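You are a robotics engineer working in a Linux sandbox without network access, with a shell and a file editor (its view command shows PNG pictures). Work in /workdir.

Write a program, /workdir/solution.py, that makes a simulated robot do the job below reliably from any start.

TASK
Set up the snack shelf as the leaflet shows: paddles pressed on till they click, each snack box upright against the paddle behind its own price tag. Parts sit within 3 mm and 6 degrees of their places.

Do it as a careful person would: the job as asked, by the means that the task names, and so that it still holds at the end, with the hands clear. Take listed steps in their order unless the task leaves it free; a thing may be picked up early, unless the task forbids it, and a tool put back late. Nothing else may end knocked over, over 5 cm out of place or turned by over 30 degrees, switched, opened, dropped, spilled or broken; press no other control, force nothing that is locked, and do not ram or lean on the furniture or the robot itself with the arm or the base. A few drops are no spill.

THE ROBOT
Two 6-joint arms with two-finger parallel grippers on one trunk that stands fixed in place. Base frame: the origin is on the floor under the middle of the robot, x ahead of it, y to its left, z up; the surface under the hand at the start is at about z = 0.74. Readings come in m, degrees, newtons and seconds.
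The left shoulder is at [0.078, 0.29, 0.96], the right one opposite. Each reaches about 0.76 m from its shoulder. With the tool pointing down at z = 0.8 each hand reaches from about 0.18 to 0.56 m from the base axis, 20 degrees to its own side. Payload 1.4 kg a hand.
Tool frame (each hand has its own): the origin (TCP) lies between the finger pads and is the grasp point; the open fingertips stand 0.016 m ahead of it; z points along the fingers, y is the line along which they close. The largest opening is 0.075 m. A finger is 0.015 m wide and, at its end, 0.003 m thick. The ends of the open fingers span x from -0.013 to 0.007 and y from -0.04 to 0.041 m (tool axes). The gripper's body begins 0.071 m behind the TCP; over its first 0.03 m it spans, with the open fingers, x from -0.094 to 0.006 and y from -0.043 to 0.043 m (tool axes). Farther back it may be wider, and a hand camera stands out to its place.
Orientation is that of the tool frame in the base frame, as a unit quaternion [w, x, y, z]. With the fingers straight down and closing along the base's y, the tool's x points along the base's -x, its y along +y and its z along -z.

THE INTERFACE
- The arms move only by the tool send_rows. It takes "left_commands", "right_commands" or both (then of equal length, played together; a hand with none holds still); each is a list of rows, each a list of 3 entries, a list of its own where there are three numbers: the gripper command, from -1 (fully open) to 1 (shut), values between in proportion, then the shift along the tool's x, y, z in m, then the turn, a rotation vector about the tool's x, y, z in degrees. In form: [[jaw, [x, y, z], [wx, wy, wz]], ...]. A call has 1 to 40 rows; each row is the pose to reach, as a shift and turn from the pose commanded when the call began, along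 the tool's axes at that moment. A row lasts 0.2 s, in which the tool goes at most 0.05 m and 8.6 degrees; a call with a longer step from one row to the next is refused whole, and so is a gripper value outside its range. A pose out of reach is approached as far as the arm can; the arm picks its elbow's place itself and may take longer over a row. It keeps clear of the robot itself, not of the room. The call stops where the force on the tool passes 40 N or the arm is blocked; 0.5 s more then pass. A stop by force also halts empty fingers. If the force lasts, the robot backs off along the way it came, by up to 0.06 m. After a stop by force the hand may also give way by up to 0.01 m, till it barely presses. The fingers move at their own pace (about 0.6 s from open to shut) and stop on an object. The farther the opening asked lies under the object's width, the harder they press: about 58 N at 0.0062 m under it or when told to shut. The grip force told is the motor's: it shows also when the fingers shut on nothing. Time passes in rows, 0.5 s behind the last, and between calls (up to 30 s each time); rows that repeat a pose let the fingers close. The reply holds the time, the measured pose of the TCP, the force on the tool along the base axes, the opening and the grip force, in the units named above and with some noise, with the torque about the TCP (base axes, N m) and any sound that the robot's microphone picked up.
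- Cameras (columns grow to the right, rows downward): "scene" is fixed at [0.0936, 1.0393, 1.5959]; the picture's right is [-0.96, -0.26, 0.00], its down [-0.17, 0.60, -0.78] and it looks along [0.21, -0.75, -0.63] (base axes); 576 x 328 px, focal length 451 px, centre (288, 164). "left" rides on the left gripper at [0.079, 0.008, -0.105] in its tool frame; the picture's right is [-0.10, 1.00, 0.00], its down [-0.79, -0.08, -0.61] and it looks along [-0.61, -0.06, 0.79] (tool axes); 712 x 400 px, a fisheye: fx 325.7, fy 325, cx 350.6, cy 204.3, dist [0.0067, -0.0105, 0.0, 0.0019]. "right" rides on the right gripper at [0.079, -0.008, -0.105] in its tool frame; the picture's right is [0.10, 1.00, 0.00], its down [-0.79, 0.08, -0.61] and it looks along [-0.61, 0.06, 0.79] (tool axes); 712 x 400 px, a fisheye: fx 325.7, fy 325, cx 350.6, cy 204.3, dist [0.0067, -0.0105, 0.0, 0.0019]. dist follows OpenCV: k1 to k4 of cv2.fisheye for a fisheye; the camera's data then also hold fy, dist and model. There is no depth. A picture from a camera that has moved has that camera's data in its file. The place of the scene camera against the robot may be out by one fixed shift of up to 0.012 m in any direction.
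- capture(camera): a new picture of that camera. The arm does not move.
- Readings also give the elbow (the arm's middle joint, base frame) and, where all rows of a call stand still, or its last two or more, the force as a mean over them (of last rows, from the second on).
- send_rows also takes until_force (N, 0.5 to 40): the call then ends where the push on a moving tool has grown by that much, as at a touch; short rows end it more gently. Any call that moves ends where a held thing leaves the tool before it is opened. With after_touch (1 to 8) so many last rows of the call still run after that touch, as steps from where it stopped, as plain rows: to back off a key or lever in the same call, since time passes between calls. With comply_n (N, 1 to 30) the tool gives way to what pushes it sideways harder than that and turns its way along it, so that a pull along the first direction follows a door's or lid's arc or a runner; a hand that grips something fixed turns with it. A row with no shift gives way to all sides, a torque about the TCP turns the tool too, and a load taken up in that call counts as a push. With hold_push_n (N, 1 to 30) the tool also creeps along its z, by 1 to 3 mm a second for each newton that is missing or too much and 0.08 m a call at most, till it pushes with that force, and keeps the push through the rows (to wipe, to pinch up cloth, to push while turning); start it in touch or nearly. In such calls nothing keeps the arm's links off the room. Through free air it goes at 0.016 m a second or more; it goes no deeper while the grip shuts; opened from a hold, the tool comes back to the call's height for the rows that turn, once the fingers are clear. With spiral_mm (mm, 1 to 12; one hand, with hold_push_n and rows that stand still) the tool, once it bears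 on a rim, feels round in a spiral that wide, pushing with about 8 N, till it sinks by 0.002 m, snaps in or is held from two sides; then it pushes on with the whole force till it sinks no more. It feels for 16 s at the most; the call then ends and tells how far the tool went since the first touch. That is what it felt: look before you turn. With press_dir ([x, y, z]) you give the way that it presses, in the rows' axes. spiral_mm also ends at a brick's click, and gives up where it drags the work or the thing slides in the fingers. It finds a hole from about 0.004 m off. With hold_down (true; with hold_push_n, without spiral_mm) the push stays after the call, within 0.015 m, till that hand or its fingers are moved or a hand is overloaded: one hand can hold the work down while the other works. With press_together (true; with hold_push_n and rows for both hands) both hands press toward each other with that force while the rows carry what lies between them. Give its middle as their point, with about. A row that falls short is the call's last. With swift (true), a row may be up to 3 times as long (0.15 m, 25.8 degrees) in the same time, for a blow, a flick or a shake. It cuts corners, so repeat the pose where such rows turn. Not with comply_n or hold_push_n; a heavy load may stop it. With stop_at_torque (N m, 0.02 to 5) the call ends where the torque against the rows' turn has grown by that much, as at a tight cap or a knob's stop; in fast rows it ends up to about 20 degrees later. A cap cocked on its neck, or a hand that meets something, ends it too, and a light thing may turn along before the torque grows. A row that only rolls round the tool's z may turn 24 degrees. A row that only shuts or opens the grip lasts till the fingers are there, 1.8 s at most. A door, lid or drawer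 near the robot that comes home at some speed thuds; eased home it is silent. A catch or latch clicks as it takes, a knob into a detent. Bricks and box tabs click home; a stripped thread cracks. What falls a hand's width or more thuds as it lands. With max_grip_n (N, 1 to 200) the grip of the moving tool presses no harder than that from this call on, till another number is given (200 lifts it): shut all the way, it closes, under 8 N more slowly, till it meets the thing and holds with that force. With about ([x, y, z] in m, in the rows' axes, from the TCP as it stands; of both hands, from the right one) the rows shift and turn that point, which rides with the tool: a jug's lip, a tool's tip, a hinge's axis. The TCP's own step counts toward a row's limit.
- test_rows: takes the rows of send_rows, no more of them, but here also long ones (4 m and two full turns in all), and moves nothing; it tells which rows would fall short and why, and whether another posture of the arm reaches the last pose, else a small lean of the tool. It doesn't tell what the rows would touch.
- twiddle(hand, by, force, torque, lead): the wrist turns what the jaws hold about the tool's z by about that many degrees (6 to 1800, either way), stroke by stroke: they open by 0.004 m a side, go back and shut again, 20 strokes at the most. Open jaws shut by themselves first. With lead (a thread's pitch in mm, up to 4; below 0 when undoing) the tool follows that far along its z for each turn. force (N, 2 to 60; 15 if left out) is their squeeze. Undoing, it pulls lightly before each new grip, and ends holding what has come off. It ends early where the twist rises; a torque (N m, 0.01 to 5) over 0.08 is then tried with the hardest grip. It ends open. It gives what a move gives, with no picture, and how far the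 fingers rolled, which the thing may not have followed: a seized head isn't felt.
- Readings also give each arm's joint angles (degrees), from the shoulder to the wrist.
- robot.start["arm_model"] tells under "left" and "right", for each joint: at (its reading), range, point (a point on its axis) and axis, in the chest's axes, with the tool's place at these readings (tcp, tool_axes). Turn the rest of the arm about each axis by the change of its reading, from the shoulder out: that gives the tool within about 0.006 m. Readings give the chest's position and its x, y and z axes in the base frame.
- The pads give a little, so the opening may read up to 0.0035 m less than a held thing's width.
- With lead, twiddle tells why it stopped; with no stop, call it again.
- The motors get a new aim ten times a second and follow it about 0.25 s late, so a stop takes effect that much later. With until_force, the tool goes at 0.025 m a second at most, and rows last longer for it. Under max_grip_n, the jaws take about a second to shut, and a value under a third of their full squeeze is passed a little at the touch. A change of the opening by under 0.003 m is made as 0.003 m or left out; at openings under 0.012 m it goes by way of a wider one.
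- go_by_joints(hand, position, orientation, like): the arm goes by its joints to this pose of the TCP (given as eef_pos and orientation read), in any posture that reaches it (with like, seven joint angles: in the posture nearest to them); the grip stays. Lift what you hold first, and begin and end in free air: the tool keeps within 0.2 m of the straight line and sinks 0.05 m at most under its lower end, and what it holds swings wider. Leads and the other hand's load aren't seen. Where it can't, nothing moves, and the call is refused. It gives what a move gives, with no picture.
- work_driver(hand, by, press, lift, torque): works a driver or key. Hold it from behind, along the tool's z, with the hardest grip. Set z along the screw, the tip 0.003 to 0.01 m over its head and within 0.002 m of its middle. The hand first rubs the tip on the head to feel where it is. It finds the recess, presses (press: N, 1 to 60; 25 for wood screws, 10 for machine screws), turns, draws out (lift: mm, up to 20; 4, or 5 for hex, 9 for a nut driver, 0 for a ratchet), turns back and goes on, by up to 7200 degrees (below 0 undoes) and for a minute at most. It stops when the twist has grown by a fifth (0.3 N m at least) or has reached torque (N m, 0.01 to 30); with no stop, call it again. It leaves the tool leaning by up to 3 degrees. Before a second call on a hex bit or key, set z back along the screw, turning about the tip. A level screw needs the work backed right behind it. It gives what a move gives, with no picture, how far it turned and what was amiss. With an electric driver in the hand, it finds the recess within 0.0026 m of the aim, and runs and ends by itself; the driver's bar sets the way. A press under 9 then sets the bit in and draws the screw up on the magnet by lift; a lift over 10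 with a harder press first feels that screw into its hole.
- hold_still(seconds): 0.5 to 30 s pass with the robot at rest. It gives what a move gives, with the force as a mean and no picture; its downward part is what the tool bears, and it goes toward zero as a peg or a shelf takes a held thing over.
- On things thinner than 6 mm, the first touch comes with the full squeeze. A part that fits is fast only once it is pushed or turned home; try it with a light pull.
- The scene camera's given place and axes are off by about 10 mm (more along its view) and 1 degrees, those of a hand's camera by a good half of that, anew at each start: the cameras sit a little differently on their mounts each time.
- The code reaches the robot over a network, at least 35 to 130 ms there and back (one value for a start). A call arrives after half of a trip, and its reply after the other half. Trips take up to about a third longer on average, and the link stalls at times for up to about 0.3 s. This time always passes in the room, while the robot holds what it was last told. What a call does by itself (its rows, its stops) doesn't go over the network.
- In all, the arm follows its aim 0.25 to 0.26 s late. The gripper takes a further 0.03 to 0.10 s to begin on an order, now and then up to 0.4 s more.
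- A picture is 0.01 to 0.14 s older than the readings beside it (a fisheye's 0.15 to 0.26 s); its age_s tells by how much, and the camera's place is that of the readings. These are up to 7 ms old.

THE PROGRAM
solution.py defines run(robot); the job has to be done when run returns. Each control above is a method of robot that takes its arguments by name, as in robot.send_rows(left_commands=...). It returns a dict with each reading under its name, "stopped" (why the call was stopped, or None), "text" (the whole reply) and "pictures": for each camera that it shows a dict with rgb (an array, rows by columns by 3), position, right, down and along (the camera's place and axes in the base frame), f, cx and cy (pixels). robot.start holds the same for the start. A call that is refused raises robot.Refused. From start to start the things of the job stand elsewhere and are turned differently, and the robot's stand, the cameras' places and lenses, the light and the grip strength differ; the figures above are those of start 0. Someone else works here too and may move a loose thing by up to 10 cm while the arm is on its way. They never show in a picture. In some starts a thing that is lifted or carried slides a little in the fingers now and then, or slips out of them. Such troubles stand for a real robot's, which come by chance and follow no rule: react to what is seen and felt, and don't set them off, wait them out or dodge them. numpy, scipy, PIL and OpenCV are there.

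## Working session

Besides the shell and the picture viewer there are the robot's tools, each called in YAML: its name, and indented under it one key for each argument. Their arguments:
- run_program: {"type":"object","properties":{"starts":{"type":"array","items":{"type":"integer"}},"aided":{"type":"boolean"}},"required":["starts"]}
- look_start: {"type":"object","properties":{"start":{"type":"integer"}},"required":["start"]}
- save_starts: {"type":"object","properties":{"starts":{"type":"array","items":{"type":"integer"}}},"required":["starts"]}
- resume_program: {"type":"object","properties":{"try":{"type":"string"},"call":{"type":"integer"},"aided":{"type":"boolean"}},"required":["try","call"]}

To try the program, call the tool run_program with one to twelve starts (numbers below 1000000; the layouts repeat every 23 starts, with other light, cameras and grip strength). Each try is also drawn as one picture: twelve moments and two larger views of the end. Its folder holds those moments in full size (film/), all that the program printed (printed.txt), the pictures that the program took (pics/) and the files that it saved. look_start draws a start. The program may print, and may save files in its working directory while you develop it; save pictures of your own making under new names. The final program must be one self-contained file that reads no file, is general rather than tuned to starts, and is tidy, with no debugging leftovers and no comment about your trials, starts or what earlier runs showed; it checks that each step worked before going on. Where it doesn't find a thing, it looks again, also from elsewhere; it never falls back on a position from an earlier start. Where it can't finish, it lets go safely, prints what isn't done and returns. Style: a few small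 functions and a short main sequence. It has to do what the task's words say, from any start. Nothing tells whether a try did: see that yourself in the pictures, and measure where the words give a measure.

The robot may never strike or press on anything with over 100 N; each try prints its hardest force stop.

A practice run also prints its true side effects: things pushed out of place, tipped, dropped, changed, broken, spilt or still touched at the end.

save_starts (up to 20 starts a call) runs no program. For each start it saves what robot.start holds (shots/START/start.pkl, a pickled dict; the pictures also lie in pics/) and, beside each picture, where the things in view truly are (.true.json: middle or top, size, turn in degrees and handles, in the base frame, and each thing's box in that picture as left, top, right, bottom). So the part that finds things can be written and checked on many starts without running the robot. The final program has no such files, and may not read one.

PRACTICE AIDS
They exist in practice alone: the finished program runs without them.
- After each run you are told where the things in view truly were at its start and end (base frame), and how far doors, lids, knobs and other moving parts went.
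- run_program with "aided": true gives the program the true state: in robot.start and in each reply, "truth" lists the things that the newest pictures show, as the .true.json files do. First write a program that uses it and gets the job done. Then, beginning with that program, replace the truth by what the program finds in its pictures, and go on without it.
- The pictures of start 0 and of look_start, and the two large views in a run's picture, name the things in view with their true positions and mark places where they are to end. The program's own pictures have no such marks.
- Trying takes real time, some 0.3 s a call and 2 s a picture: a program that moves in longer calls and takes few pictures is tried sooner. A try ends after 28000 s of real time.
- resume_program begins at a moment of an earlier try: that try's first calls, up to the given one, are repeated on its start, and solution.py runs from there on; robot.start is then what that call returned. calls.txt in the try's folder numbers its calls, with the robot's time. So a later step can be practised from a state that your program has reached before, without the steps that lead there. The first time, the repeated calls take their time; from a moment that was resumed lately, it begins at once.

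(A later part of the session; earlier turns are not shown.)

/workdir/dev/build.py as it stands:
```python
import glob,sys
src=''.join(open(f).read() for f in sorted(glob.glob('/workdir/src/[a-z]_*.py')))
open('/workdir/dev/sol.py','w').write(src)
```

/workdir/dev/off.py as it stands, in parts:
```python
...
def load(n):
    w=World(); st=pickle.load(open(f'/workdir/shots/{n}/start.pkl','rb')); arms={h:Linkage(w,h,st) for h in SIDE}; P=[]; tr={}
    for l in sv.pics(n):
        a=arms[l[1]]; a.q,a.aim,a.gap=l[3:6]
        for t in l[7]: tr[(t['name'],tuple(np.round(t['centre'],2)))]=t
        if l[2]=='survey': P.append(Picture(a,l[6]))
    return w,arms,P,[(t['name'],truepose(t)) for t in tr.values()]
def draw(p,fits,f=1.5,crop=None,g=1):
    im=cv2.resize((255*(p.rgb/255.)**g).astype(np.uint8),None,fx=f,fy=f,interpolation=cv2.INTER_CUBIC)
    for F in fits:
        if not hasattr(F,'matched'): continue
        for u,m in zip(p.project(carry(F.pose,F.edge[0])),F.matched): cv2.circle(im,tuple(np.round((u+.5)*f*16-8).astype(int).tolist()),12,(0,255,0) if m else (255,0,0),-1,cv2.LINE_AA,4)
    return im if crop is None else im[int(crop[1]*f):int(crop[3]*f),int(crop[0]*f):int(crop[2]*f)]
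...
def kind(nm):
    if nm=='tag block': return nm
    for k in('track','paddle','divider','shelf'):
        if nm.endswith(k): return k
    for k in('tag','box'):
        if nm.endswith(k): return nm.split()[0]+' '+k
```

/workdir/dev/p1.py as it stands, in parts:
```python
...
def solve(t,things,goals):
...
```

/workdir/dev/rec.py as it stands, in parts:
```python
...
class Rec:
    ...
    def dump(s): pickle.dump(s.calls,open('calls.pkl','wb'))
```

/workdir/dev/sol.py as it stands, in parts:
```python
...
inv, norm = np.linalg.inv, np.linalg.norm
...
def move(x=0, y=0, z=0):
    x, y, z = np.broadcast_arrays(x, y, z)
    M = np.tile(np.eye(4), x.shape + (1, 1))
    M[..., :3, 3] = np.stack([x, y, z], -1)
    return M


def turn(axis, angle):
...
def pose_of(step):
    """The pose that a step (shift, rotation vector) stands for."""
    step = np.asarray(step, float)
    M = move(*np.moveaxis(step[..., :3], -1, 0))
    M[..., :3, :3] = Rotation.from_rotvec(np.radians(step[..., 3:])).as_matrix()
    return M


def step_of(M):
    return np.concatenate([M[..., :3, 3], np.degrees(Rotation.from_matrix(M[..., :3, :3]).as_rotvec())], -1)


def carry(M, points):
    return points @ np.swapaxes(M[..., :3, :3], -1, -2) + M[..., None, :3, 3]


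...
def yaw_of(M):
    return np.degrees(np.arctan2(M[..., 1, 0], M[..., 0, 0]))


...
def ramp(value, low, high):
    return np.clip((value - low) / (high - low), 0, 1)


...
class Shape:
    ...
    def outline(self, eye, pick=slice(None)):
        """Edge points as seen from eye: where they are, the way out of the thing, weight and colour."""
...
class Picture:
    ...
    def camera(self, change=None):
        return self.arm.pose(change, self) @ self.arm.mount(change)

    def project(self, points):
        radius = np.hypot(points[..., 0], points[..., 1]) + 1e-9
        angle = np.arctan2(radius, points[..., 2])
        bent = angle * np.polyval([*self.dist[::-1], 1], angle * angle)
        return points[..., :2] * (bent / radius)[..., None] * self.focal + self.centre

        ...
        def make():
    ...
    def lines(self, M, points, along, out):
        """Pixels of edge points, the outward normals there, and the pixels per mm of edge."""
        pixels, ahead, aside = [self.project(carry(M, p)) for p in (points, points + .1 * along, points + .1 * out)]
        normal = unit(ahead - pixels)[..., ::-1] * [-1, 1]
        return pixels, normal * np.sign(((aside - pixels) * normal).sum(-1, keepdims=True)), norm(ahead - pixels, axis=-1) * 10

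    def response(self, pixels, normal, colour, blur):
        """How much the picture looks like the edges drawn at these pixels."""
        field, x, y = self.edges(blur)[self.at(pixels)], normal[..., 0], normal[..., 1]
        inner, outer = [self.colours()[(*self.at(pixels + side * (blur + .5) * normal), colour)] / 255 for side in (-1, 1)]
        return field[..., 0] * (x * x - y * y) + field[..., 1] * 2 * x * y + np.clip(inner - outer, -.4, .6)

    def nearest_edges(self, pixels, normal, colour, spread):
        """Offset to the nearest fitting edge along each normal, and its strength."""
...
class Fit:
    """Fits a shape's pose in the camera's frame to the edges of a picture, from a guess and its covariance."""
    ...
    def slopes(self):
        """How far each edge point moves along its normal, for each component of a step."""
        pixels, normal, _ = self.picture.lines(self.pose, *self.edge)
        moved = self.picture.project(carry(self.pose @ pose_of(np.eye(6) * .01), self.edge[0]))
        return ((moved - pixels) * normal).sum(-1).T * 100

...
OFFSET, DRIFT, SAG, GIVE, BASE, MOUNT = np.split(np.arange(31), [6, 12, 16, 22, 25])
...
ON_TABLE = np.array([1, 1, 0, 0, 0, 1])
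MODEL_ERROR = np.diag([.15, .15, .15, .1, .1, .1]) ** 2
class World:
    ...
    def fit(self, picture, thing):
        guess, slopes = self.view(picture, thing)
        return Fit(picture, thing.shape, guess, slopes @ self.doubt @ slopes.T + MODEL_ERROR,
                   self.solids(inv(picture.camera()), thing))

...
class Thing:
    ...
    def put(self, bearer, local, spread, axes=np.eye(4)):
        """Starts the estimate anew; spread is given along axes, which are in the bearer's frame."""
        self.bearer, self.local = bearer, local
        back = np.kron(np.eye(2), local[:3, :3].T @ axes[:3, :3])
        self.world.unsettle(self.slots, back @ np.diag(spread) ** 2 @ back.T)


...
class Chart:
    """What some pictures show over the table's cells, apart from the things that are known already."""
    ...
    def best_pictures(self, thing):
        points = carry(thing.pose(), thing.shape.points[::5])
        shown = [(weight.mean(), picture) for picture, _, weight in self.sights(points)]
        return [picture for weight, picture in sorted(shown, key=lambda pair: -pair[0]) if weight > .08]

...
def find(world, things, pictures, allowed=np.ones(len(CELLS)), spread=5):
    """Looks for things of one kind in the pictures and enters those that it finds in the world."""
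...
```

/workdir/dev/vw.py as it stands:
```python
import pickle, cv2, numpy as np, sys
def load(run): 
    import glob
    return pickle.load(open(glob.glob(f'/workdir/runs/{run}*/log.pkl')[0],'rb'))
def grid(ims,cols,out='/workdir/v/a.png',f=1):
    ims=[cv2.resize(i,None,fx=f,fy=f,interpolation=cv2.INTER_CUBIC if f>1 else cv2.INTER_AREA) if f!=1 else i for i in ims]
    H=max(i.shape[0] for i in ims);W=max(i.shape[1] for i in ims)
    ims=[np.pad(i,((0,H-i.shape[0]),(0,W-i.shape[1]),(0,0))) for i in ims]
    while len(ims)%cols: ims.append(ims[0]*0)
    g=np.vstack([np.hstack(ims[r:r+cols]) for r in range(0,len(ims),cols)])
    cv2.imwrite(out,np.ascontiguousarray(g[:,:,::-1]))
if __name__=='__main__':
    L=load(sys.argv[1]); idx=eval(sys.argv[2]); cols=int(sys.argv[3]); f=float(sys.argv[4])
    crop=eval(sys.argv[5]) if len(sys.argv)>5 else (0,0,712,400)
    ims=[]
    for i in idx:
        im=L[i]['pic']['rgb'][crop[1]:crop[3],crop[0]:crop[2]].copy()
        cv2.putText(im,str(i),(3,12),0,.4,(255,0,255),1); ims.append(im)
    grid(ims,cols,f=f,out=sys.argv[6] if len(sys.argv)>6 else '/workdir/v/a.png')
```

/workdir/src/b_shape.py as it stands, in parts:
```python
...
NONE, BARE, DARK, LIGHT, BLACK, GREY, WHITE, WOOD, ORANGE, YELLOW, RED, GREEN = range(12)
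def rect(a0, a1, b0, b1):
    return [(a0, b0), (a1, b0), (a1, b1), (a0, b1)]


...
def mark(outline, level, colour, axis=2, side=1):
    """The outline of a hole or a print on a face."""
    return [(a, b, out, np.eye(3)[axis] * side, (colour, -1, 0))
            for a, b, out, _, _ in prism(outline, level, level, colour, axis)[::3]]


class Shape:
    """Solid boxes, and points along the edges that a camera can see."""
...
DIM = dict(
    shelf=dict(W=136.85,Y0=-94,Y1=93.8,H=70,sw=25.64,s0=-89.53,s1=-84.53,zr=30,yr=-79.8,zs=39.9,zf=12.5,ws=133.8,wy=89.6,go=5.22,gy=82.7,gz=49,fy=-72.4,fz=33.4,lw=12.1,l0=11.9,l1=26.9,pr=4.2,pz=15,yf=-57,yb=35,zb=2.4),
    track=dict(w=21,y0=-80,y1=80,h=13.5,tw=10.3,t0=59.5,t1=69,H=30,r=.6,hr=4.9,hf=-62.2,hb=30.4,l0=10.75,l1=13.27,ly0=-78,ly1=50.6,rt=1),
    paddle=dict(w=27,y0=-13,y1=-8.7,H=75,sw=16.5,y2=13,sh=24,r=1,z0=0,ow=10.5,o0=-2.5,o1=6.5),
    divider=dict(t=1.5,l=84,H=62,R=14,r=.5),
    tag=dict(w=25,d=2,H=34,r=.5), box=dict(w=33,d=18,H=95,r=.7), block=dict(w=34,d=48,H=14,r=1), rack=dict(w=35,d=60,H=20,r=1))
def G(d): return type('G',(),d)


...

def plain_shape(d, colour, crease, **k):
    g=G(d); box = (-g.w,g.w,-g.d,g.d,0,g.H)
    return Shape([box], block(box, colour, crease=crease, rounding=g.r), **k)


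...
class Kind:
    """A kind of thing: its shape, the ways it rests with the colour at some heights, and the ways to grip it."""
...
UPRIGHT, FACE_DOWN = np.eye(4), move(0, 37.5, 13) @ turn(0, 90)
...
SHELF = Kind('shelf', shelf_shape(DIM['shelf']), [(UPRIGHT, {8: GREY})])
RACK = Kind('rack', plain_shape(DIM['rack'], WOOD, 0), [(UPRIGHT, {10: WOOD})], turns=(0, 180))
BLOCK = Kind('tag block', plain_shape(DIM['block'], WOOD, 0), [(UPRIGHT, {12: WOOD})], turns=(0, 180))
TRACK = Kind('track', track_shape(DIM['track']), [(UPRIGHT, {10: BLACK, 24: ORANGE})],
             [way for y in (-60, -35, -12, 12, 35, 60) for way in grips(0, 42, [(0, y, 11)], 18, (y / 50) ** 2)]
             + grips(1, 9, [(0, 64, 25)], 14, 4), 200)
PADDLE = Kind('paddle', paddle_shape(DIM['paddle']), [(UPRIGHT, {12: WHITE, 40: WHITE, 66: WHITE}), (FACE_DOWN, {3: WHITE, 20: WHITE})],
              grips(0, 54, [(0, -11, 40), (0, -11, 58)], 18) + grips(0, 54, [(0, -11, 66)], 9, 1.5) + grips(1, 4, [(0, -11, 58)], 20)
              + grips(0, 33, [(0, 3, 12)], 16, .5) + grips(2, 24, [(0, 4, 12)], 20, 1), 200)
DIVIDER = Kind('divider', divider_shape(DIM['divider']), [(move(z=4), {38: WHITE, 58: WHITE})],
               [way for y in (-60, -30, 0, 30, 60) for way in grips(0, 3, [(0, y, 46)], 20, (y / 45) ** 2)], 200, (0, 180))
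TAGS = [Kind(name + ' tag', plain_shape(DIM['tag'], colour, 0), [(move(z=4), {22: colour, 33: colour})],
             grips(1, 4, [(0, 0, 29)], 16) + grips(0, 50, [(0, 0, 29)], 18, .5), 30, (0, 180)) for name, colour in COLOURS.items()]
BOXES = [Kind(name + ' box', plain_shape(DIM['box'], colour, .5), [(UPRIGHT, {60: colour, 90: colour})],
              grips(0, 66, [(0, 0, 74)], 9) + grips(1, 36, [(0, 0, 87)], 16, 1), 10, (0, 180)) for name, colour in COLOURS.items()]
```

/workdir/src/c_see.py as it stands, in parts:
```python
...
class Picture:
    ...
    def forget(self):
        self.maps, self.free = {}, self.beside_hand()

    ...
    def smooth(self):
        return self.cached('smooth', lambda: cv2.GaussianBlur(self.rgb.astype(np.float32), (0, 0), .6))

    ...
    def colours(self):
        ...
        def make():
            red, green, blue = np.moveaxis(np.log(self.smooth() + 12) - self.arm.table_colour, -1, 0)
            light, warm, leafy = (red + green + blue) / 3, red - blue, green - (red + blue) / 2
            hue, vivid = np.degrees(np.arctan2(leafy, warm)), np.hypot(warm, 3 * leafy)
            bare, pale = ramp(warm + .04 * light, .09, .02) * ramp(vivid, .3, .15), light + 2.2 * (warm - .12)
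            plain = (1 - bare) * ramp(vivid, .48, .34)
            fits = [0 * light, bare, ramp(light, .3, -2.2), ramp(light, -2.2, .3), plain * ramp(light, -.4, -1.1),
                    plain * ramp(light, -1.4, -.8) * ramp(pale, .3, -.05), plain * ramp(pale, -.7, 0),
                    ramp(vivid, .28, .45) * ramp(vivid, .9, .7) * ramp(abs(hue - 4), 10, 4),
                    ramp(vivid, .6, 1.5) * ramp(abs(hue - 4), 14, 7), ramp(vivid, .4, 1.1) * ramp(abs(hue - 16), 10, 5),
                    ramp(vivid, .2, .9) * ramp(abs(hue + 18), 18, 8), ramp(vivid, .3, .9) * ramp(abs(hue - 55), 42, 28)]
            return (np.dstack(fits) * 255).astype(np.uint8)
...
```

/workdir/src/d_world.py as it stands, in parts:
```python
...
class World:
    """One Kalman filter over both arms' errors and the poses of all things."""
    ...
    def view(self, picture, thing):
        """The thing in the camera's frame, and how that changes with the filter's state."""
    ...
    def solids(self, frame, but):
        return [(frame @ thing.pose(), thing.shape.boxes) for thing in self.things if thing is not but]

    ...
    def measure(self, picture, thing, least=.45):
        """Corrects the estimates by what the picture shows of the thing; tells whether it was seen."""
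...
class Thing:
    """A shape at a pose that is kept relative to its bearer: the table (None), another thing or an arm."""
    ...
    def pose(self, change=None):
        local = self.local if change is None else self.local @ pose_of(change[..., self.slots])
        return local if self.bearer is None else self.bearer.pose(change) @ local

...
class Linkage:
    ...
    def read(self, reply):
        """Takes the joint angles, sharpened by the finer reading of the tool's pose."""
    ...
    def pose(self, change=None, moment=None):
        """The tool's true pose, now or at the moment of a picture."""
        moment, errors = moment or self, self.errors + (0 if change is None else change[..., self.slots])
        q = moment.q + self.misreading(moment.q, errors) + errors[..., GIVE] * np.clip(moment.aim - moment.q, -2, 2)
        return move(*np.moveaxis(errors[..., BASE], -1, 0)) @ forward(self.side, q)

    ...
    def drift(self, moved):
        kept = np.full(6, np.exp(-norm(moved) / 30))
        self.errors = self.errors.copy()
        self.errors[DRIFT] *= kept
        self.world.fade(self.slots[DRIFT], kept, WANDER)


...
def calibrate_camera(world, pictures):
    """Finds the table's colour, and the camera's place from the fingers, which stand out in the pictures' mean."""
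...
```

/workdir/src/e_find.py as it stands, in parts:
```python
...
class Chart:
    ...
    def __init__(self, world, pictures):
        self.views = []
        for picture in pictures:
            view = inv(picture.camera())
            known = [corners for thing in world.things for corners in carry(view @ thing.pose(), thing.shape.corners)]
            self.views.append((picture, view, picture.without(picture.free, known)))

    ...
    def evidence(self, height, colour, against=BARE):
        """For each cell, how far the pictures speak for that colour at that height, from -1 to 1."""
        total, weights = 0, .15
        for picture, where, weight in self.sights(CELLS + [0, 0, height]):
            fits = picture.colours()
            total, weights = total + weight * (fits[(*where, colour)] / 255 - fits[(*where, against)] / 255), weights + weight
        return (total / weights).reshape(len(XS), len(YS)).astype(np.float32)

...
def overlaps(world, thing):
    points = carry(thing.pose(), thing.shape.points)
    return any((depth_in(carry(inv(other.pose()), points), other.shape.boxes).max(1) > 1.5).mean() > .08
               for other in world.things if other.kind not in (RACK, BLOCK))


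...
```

```bash
cd /workdir; python3 - <<'E'
s=open('src/c_see.py').read()
s=s.replace("ramp(warm + .04 * light, .09, .02)","ramp(warm + .03 * light, .08, .02)").replace("np.log(self.smooth() + 12) - self.arm","np.log(cv2.GaussianBlur(self.smooth(), (0, 0), .7) + 12) - self.arm")
open('src/c_see.py','w').write(s)
s=open('src/b_shape.py').read()
s=s.replace("    tag=dict(w=25","    leaflet=dict(w=210,d=130,H=260,z=2,y=0),\n    tag=dict(w=25")
s=s.replace('''def plain_shape(''','''def leaflet_shape(d, **k):
    g=G(d); lean = move(0, g.y - 60, g.z) @ turn(0, np.degrees(np.arctan2(g.H, g.d)))
    edges = [(*carry(lean, np.array([a, b])), lean[:3, :3] @ out, lean[:3, :3] @ face, look)
             for a, b, out, face, look in mark(rect(-g.w, g.w, 0, np.hypot(g.d, g.H)), 0, WHITE)]
    return Shape([(-g.w, g.w, g.d * t - 59, g.d - 50, 0, g.H * t) for t in np.linspace(.04, 1, 9)], edges, 6, **k)


def plain_shape(''').replace("RACK = Kind","LEAFLET = Kind('leaflet', leaflet_shape(DIM['leaflet']), [(UPRIGHT, {8: WHITE, 60: WHITE})])\nRACK = Kind")
open('src/b_shape.py','w').write(s)
E
cd dev; cat >> off.py <<'E'
def start(n):
    w,arms,P,tr=load(n)
    for a in arms.values():
        ps=[p for p in P if p.arm is a]; a.q,a.aim=ps[-1].q,ps[-1].aim; calibrate_camera(w,ps)
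    for p in P: p.forget()
    sh=Thing(w,SHELF); ok=find(w,[sh],P[:10],spread=12)
    for rep in range(2):
        for p in Chart(World(),P).best_pictures(sh): p.arm.drift(np.full(6,20)); w.measure(p,sh,.55)
    return w,arms,P,tr,sh
E
cat > f3.py <<'E'
from off import *
ims=[]
for n in (0,7,9,12):
    w,arms,P,tr,sh=start(n); print(sh.pose()[:2,3],yaw_of(sh.pose()),sh.note)
    sol.DEBUG=1; L=Thing(w,LEAFLET); find(w,[L],P); sol.DEBUG=0
    for k in (6,7,16): ims.append(draw(P[k],[w.fit(P[k],L)],.7))
sheet(ims,3)
E
python3 f3.py
```

```text
Traceback (most recent call last):
  File "/workdir/dev/f3.py", line 1, in <module>
    from off import *
  File "/workdir/dev/off.py", line 24, in <module>
    KINDS={k.name:k for k in [SHELF,RACK,BLOCK,TRACK,PADDLE,DIVIDER]+TAGS+BOXES}
                                               ^^^^^
NameError: name 'TRACK' is not defined. Did you mean: 'RACK'?
```

View /workdir/v/a.png

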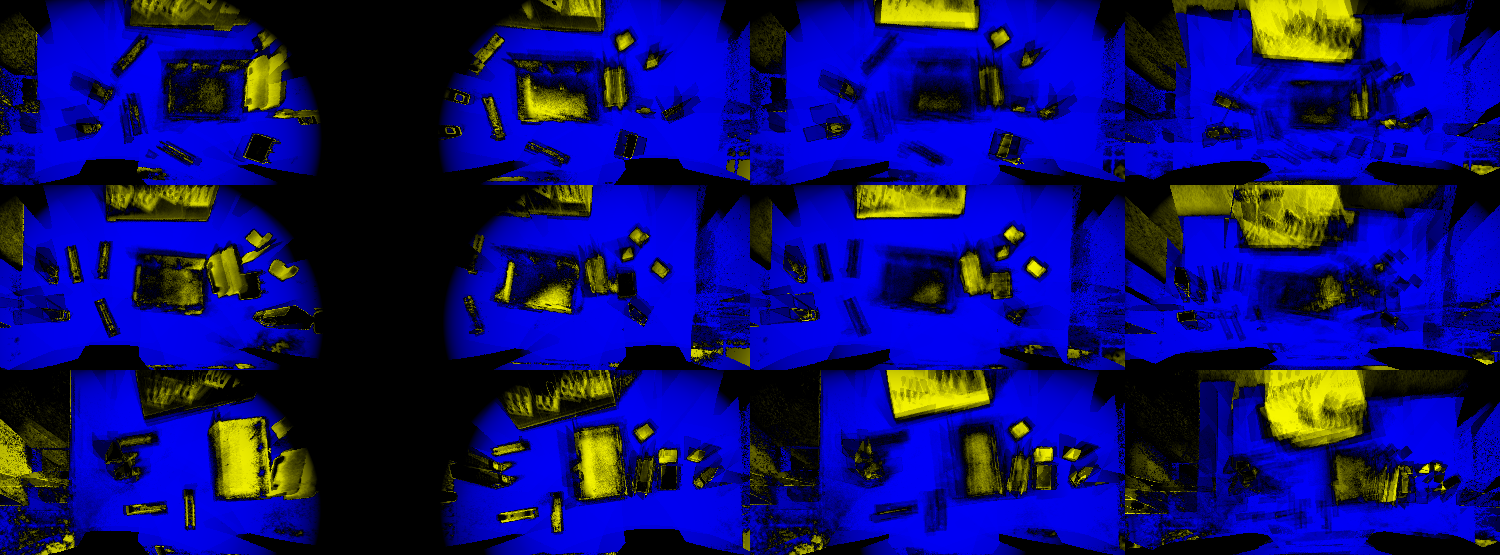

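```bash
cd /workdir; python3 - <<'E'
s=open('src/b_shape.py').read()
s=s.replace("TLEAFLET = Kind('leaflet', leaflet_shape(DIM['leaflet']), [(UPRIGHT, {8: WHITE, 60: WHITE})])\nRACK","TRACK").replace("g.y - 60","g.y").replace("g.d * t - 59, g.d - 50","g.d * t, g.d + 10").replace("{8: WHITE, 60: WHITE}","{8: WHITE}")
open('src/b_shape.py','w').write(s)
E
cd dev; export OMP_NUM_THREADS=1 OPENBLAS_NUM_THREADS=1; python3 f3.py
```

```text
[445.    1.7] -89.74959193398358 (np.float64(1.17), np.float64(0.86))
    leaflet [820.  64.   0.] 90 0.85 0.0
    leaflet [685.3  65.    0. ] -91 0.85 0.68
    leaflet [685.   78.9   0. ] -90 0.79 0.72
    leaflet [820.  88.   0.] 90 0.79 0.0
    leaflet [820.  40.   0.] 90 0.79 0.0
    leaflet [685.9  51.2   0. ] -92 0.78 0.71
[472.9  96.6] -97.88332754865823 (np.float64(0.92), np.float64(0.62))
    leaflet [750.8 111.5   0. ] -97 0.69 0.47
    leaflet [746.4  96.1   0. ] -98 0.65 0.45
    leaflet [768.4 135.    0. ] -90 0.63 0.64
    leaflet [770.7 115.    0. ] -89 0.59 0.48
    leaflet [762.7  68.    0. ] -91 0.59 0.32
    leaflet [761.4 156.8   0. ] -95 0.59 0.45
[ 495.9 -125.1] 5.852694955989458 (np.float64(1.03), np.float64(0.72))
    leaflet [836.  48.   0.] 100 0.86 0.0
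    leaflet [704.7  20.8   0. ] -78 0.86 0.77
    leaflet [702.9  34.5   0. ] -77 0.8 0.74
    leaflet [832.  72.   0.] 100 0.8 0.0
    leaflet [840.  24.   0.] 100 0.76 0.0
    leaflet [707.6   7.2   0. ] -79 0.76 0.78
[ 504.1 -128.8] 14.879075910326097 (np.float64(1.14), np.float64(0.84))
    leaflet [ 712.6 -137.1    0. ] -95 0.73 0.7
    leaflet [ 844. -136.    0.] 90 0.73 0.0
    leaflet [ 714.6 -123.3    0. ] -94 0.71 0.6
    leaflet [ 844. -112.    0.] 90 0.69 0.0
    leaflet [ 844. -160.    0.] 90 0.68 0.0
    leaflet [ 711.4 -152.     0. ] -96 0.67 0.71
```

View /workdir/v/a.png

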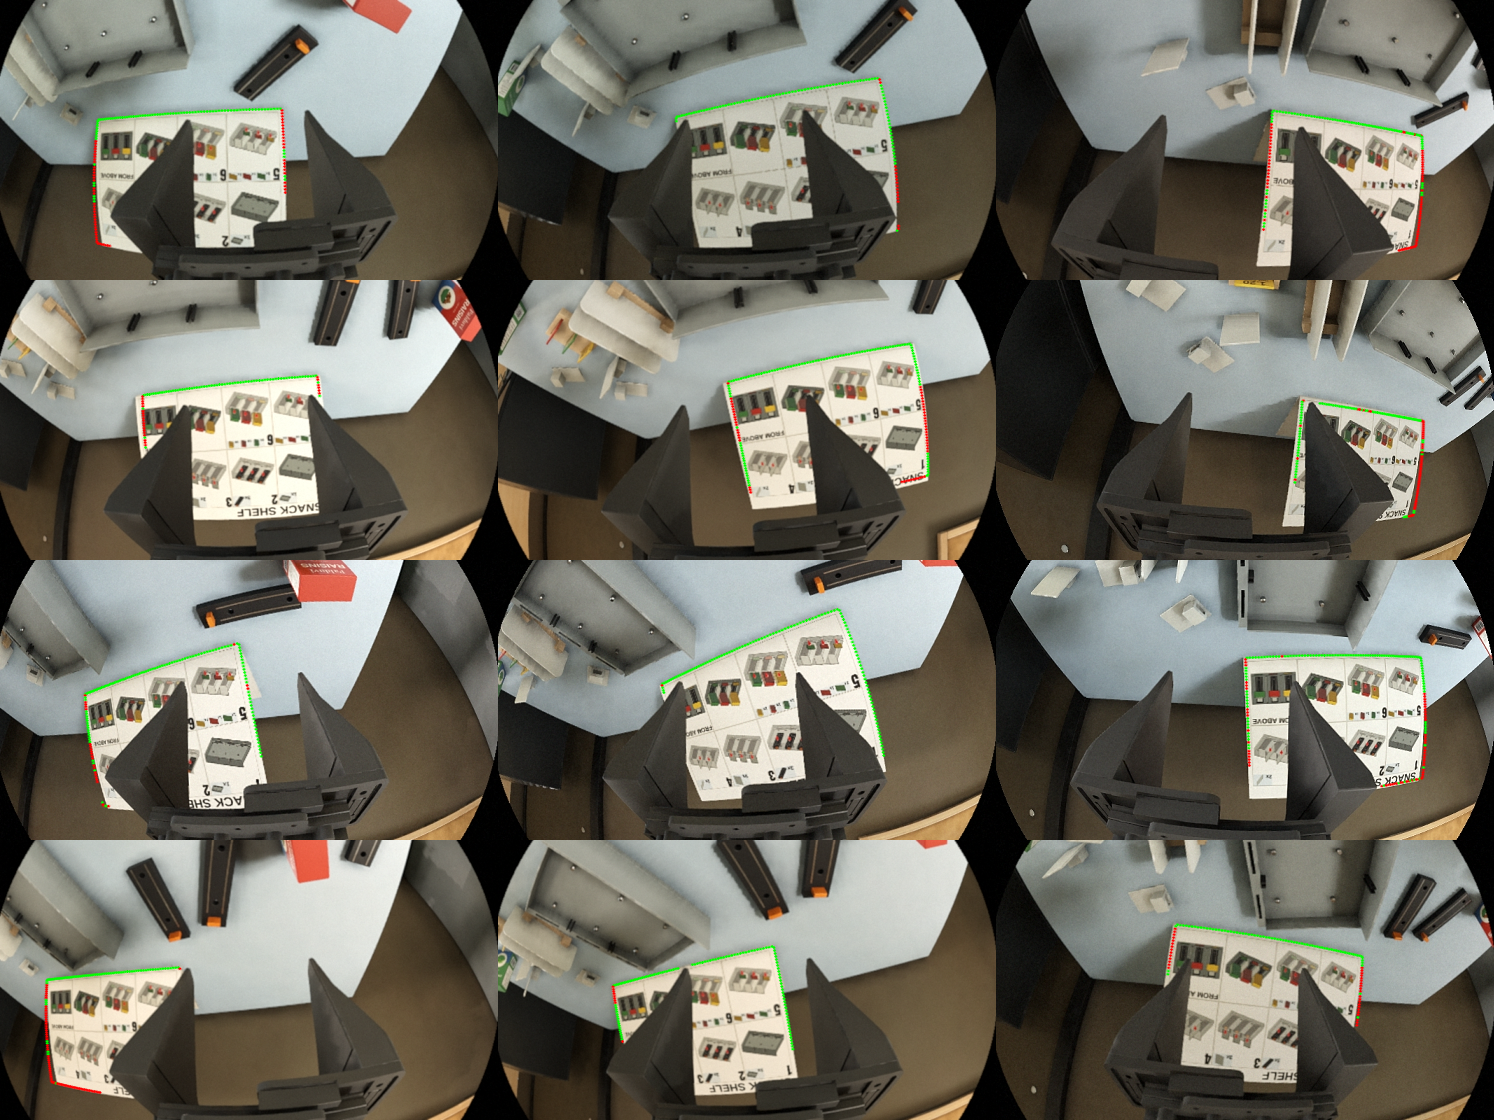

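```bash
cd /workdir/dev; cat >> off.py <<'E'
def fitdims(make,d,keys,obs,iters=4,prior=2.):
    """obs: (picture, guess, doubt, others)"""
    d=dict(d); d0=dict(d); poses=[o[1] for o in obs]
    for it in range(iters):
        S=make(d); Sd=[make({**d,k:d[k]+.02},like=S) for k in keys]; H=np.eye(len(keys))/prior**2; g=H@np.array([d0[k]-d[k] for k in keys]); sup=[]
        for p,guess,doubt,others in obs:
            F=Fit(p,S,guess,doubt,others)
            if F.support<.4: continue
            sup.append(F.support); px,nrm,_=p.lines(F.pose,*F.edge); sp=2 if it<iters-2 else 1; off,st=p.nearest_edges(px,nrm,F.colour,sp); eye=inv(F.pose)[:3,3]
            J=np.array([((p.project(carry(F.pose,s.outline(eye)[0][F.seen]))-px)*nrm).sum(1)/.02 for s in Sd]).T; A=F.slopes(); w=F.weight*st/(1+(off/(.8*sp))**2)**2
            Pi=inv(doubt); so=step_of(inv(guess)@F.pose); AA=A.T@(A*w[:,None])+Pi; AJ=A.T@(J*w[:,None]); ga=A.T@(w*off)-Pi@so
            H+=J.T@(J*w[:,None])-AJ.T@np.linalg.solve(AA,AJ); g+=J.T@(w*off)-AJ.T@np.linalg.solve(AA,ga)
        for k,x in zip(keys,np.linalg.solve(H,g)): d[k]=round(float(d[k]+1.3*x),2)
    print({k:d[k] for k in keys},'sd',np.sqrt(np.diag(inv(H))).round(2).tolist(),len(sup),round(np.mean(sup),3),flush=True); return d
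def obs_of(w,p,t,extra=np.zeros(6)):
    guess,sl=w.view(p,t); return p,guess,sl@w.doubt@sl.T+MODEL_ERROR+np.diag(extra)**2,w.solids(inv(p.camera()),t)
E
cat > f4.py <<'E'
from off import *
O=[]
for n in (0,1,2,9,12):
    w,arms,P,tr,sh=start(n); L=Thing(w,LEAFLET); find(w,[L],P)
    o=[obs_of(w,p,L,ON_TABLE*[8,8,0,0,0,1]) for p in Chart(World(),P).best_pictures(L)]; O+=o
    fitdims(leaflet_shape,dict(w=212,d=140,H=285,z=2,y=0),['w','d','H'],o,8,20)
E
python3 f4.py
```

```text
{'w': 211.96, 'd': 161.01, 'H': 277.07} sd [0.44, 3.44, 5.2] 10 0.955
{'w': 210.89, 'd': 164.97, 'H': 282.18} sd [0.44, 2.21, 3.11] 14 0.849
{'w': 212.22, 'd': 159.35, 'H': 273.01} sd [0.43, 9.34, 15.91] 11 0.814
{'w': 212.47, 'd': 161.47, 'H': 282.02} sd [0.42, 2.26, 2.85] 11 0.888
{'w': 212.64, 'd': 163.41, 'H': 283.97} sd [0.5, 2.85, 2.71] 8 0.915
```

```bash
cd /workdir; sed -i 's/leaflet=dict(w=210,d=130,H=260,z=2,y=0)/leaflet=dict(w=212,d=162,H=281,z=2,y=0)/' src/b_shape.py; sed -i 's/total, weights = 0, .15/total, weights = 0, .5/' src/e_find.py; cd dev; cat > f1.py <<'E'
from off import *
import sys
for n in eval(sys.argv[1]):
    t0=time.time(); w,arms,P,tr,sh=start(n); out=[]
    for k,c in [(LEAFLET,1)]+[(b,1) for b in BOXES]+[(TRACK,3),(BLOCK,1)]+[(b,1) for b in TAGS]+[(DIVIDER,2),(RACK,1),(PADDLE,3)]:
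        sol.DEBUG=len(sys.argv)>2 and k.name in sys.argv[2]
        if not find(w,[Thing(w,k) for _ in range(c)],P): out.append('MISS '+k.name)
    G=sh.pose()@inv([M for k,M in tr if kind(k)=='shelf'][0]); D=[M for k,M in tr if kind(k)=='divider']; R=(D[0]+D[1])/2; R[2,3]=0
    for t in w.things:
        c=[G@M@T for k,M in tr+[('rack',R)] if (kind(k) or k)==t.kind.name for T in t.kind.turns]
        e=step_of(inv(np.array(c))@t.pose()) if c else np.zeros((1,6)); e=e[norm(e,axis=1).argmin()]
        out.append(f'{t.kind.name[:2]}{t.note[1]*100:.0f}'+(f'!({norm(e[:3]):.0f},{norm(e[3:]):.0f})' if norm(e)>7 else ''))
    print(n,step_of(inv(sh.pose())@G@sh.pose())[[0,1,5]],*out,f'{time.time()-t0:.0f}s',flush=True)
    pickle.dump((w,arms,P) if not [p.forget() for p in P][0] else 0,open(f'/tmp/w{n}.pkl','wb'))
E
export OMP_NUM_THREADS=1 OPENBLAS_NUM_THREADS=1; python3 -c "import build"; (python3 f1.py "range(7)" > /tmp/o1 & sleep 1; python3 f1.py "range(7,14)" > /tmp/o2; wait); cat /tmp/o1 /tmp/o2
```

```text
0 [ -2.6 -17.4   0.9] MISS yellow tag MISS green tag sh90 le89 ye64 re67 gr75 tr89 tr90 tr90 ta72 re66 di87 di86 ra76 pa80 pa77 pa79 21s
1 [ 3.1 -2.4 -0.9] MISS red tag MISS green tag sh87 le80 ye79 re71!(8,1) gr70 tr89 tr84 tr89 ta63 ye61 di88 di75 ra62 pa85 pa76 pa74 20s
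2 [-14.   -6.2   1.9] MISS yellow tag MISS red tag MISS green tag sh82 le82 ye79 re64 gr62 tr90 tr87 tr91 ta66 di66 di64 ra70 pa74 pa74 pa76 21s
3 [ -6.9 -13.    0.2] MISS yellow tag MISS green tag sh80 le85 ye61 re57 gr69 tr94 tr90 tr78 ta79 re64 di89 di84 ra64 pa77 pa74 pa80 22s
4 [ -1.9 -11.7   0.1] MISS yellow tag MISS red tag MISS green tag sh80 le87 ye61 re58 gr79 tr94 tr89 tr94 ta79 di86 di83 ra84 pa85 pa73 pa73 22s
5 [ 1.7 -8.2  0.4] MISS yellow tag MISS red tag MISS green tag sh85 le87 ye64 re67!(7,1) gr63 tr79 tr80!(8,1) tr77 ta53 di82 di69 ra71 pa57 pa57 pa54 21s
6 [-4.3 -6.1 -0.3] MISS yellow tag MISS red tag MISS green tag MISS rack sh83 le78 ye71 re56 gr81 tr91 tr85 tr94!(31,27) ta68 di74 di72 pa75 pa65 pa67 22s
7 [ 1.8  8.  -1.2] MISS red box MISS yellow tag MISS red tag MISS green tag sh62 le56 ye66!(19,0) gr69 tr86!(18,1) tr68!(19,1) tr68!(18,1) ta71 di67 di71!(23,1) ra57 pa66 pa56 pa58!(8,1) 22s
8 [ -1.  -12.1  -0.2] MISS yellow tag MISS red tag MISS green tag MISS rack sh89 le84 ye72 re58 gr73 tr94 tr91 tr94 ta62 di75 di64 pa67 pa63 pa64 21s
9 [0.5 8.8 1. ] MISS yellow tag MISS red tag MISS green tag sh71 le86 ye60 re48 gr81 tr92 tr92 tr91 ta76 di77 di80 ra66 pa79 pa71 pa71 20s
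10 [ 3.9  1.5 -1.1] MISS yellow tag MISS green tag sh89 le68 ye90 re82 gr79 tr91 tr93 tr91 ta75 re63 di72 di62 ra76 pa66 pa55 pa48 21s
11 [ 9.3 -1.1  2. ] MISS green box MISS yellow tag MISS red tag MISS green tag MISS divider MISS paddle sh65 le51 ye63!(12,0) re48!(9,1) tr79 tr77 tr86 ta55!(16,1) di49!(11,0) ra53!(13,1) 22s
12 [-4.1 15.7  1.7] MISS yellow tag MISS red tag MISS green tag MISS rack sh84 le84 ye73 re66 gr79 tr90 tr86 tr88 ta76 di80 di78 pa76 pa77 pa73 20s
13 [-2.3 -1.7  0.4] MISS tag block MISS red tag MISS green tag MISS rack sh92 le79 ye74 re73 gr53 tr93 tr90 tr84 ye49 di72 di66!(22,1) pa83 pa68 pa61 21s
```

```bash
cd /workdir; sed -i 's/known = \[corners for thing in world.things for corners in/known = [corners for thing in world.things if thing.kind not in HOLDERS for corners in/; s/if other.kind not in (RACK, BLOCK))/if other.kind not in HOLDERS)/' src/e_find.py; sed -i 's/^TRACK = Kind/HOLDERS = RACK, BLOCK\nTRACK = Kind/' src/b_shape.py; cd dev; cat > f5.py <<'E'
from off import *
ims=[]
for n,ks in((7,(0,3,7,10)),(11,(0,1,10,13))):
    w,arms,P=pickle.load(open(f'/tmp/w{n}.pkl','rb'))
    for a in arms.values(): print(a.errors[OFFSET],a.errors[SAG],a.errors[GIVE],a.errors[BASE],a.errors[MOUNT])
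    for k in ks: ims.append(draw(P[k],[w.fit(P[k],t) for t in w.things],1))
    print([round(w.fit(p,w.things[0]).support,2) for p in P])
sheet(ims,2)
E
python3 f5.py | sed 's/np.float64//g'
```

```text
[-0.9  2.2 -0.8 -1.3  0.7 -1.3] [-0.4 -0.1  3.   3.3] [-0.3  0.2  0.4 -0.  -0.6 -0.3] [-9.1 -4.1 -3.7] [ 2.8 -2.9  1.3 -0.5 -1.9  0.4]
[-1.  -0.1  2.1 -1.5  0.3 -1.6] [ 0.  -0.3  1.2  0.4] [-0.3  0.1  0.1 -0.1 -0.2 -0.3] [-3.5  7.7  1.5] [-5.9  3.2 -2.3  0.4  0.2  0.3]
[(0.32), (0.14), (0.47), (0.4), (0.48), (0.54), (0.34), (0.72), (0.38), (0.63), (0.94), (0.51), (0.92), (0.95), (0.54), (0.61), (0.96), (0.41), (0.55), 0]
[-0.3 -1.2  2.3  2.1  1.3 -0.5] [ 0.  -0.2  1.5  1.7] [-0.3 -0.2 -0.1 -0.2 -0.1 -0.3] [-4.7  3.7  1.7] [-5.5  2.  -7.6 -0.4 -0.2 -0.1]
[ 1.7 -2.1 -0.9  6.7  1.4 -0. ] [ 0.1 -0.1  1.4  2.3] [-0.6  0.  -0.1 -0.  -0.4 -0.3] [ 2.3 -6.8  2.1] [ 2.8  1.8 -6.4 -0.1 -0.5 -0.1]
[(0.6), (0.45), (0.73), (0.52), (0.44), (0.53), (0.57), (0.45), (0.85), 0, (0.55), (0.47), (0.52), (0.61), (0.56), (0.61), (0.33), (0.17), (0.64), (0.89)]
```

View /workdir/v/a.png

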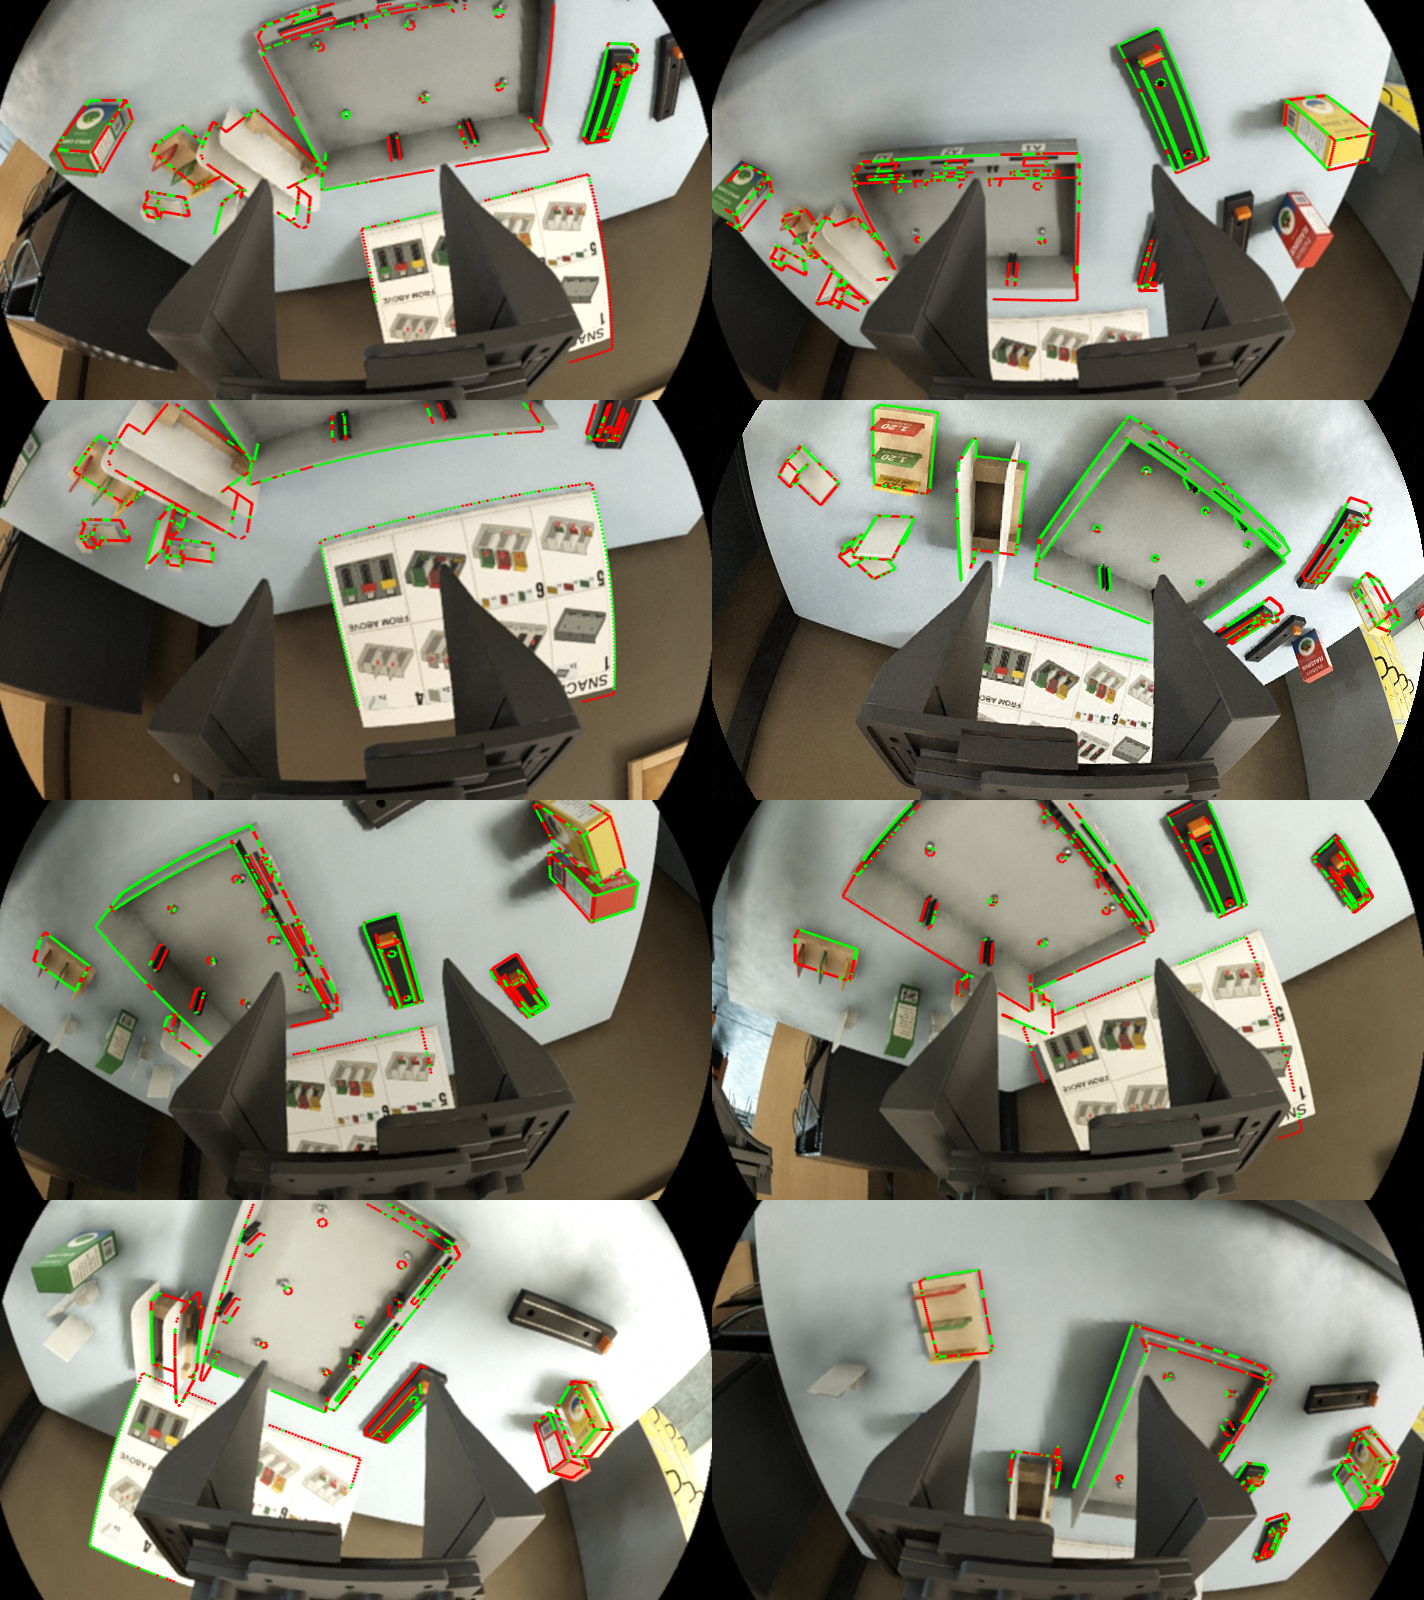

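```bash
cd /workdir/dev; cat > f6.py <<'E'
from off import *
import sys
cases=[]
for n in (0,1,2,4,5,8,9,10,12,13):
    w,arms,P=pickle.load(open(f'/tmp/w{n}.pkl','rb')); sh=w.things[0]; w0,arms0,P0,_=load(n)
    for a in arms0.values():
        ps=[p for p in P0 if p.arm is a]; a.q,a.aim=ps[-1].q,ps[-1].aim; calibrate_camera(w0,ps)
    s0=Thing(w0,SHELF); s0.put(None,sh.pose(),ON_TABLE*[12,12,0,0,0,8]+.1)
    for k in (0,1,10,11):
        F=w.fit(P[k],sh)
        if F.support>.8 and F.amount>200: P0[k].forget(); cases.append((P0[k],F.pose,obs_of(w0,P0[k],s0)[2]))
pickle.dump(cases,open('/tmp/cases.pkl','wb')); print(len(cases))
E
cat > f7.py <<'E'
from off import *
cases=pickle.load(open('/tmp/cases.pkl','rb'))
def test(name):
    rng=np.random.default_rng(1); R=[]; t0=time.time()
    for p,M,D in cases:
        for _ in range(3):
            F=Fit(p,SHELF.shape,M@pose_of(rng.multivariate_normal(np.zeros(6),D*.6)),D); R.append((norm(step_of(inv(M)@F.pose))<2,F.support))
    R=np.array(R); print(name,R[:,0].mean().round(2),'bad supports',np.sort(R[R[:,0]==0,1])[-8:].round(2).tolist(),round((time.time()-t0)/len(R),2),flush=True)
if __name__=='__main__': test('now')
E
export OMP_NUM_THREADS=1 OPENBLAS_NUM_THREADS=1; python3 f6.py; python3 f7.py
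cat > f8.py <<'E'
from f7 import *
def mk(blurs,rep,N,el,pts,infl,keep,s0):
    def scatter(self, spread):
        rng, mean, scatter = np.random.default_rng(0), np.zeros(6), self.doubt * s0
        few = rng.permutation(len(self.seen))[:pts]
        _, normal, _ = self.picture.lines(self.pose, *[part[few] for part in self.edge])
        for blur in np.repeat([b for b in blurs if b < 1.5 * spread], rep):
            steps = rng.multivariate_normal(mean, scatter, N)
            pixels = self.picture.project(carry(self.guess @ pose_of(steps), self.edge[0][few]))
            merit = self.picture.response(pixels, normal, self.colour[few], blur) @ self.weight[few]
            merit -= .3 * (steps @ inv(self.doubt) * steps).sum(1)
            best = steps[np.argsort(-merit)[:el]]
            mean, scatter = best.mean(0), np.cov(best.T) * infl + scatter * keep
        return mean
    return scatter
import sys
for a in eval(sys.argv[1]): Fit.scatter=mk(*a); test(a)
E
(python3 f8.py "[((8,4,2,1),5,250,25,220,1.3,.08,2),((8,4,2,1),4,400,30,120,1.3,.25,1.5),((6,3,1.5),6,300,20,150,1.2,.3,1.5)]" & python3 f8.py "[((4,2,1),5,400,20,120,1.3,.2,1.5),((8,4,2,1),3,800,40,100,1.3,.1,1.5),((12,6,3,1.5),4,300,25,150,1.3,.2,1.5)]"; wait)
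```

```text
22
now 0.76 bad supports [0.86, 0.86, 0.87, 0.9, 0.91, 0.92, 0.93, 0.94] 0.11
((4, 2, 1), 5, 400, 20, 120, 1.3, 0.2, 1.5) 0.74 bad supports [0.84, 0.85, 0.86, 0.9, 0.9, 0.91, 0.92, 0.93] 0.1
((8, 4, 2, 1), 5, 250, 25, 220, 1.3, 0.08, 2) 0.68 bad supports [0.85, 0.85, 0.87, 0.87, 0.9, 0.91, 0.93, 0.94] 0.15
((8, 4, 2, 1), 3, 800, 40, 100, 1.3, 0.1, 1.5) 0.68 bad supports [0.87, 0.87, 0.9, 0.9, 0.91, 0.93, 0.93, 0.93] 0.11
((8, 4, 2, 1), 4, 400, 30, 120, 1.3, 0.25, 1.5) 0.73 bad supports [0.86, 0.87, 0.87, 0.9, 0.9, 0.91, 0.92, 0.93] 0.11
((12, 6, 3, 1.5), 4, 300, 25, 150, 1.3, 0.2, 1.5) 0.68 bad supports [0.84, 0.85, 0.86, 0.86, 0.91, 0.91, 0.91, 0.93] 0.09
((6, 3, 1.5), 6, 300, 20, 150, 1.2, 0.3, 1.5) 0.74 bad supports [0.84, 0.86, 0.86, 0.9, 0.91, 0.91, 0.92, 0.93] 0.1
```

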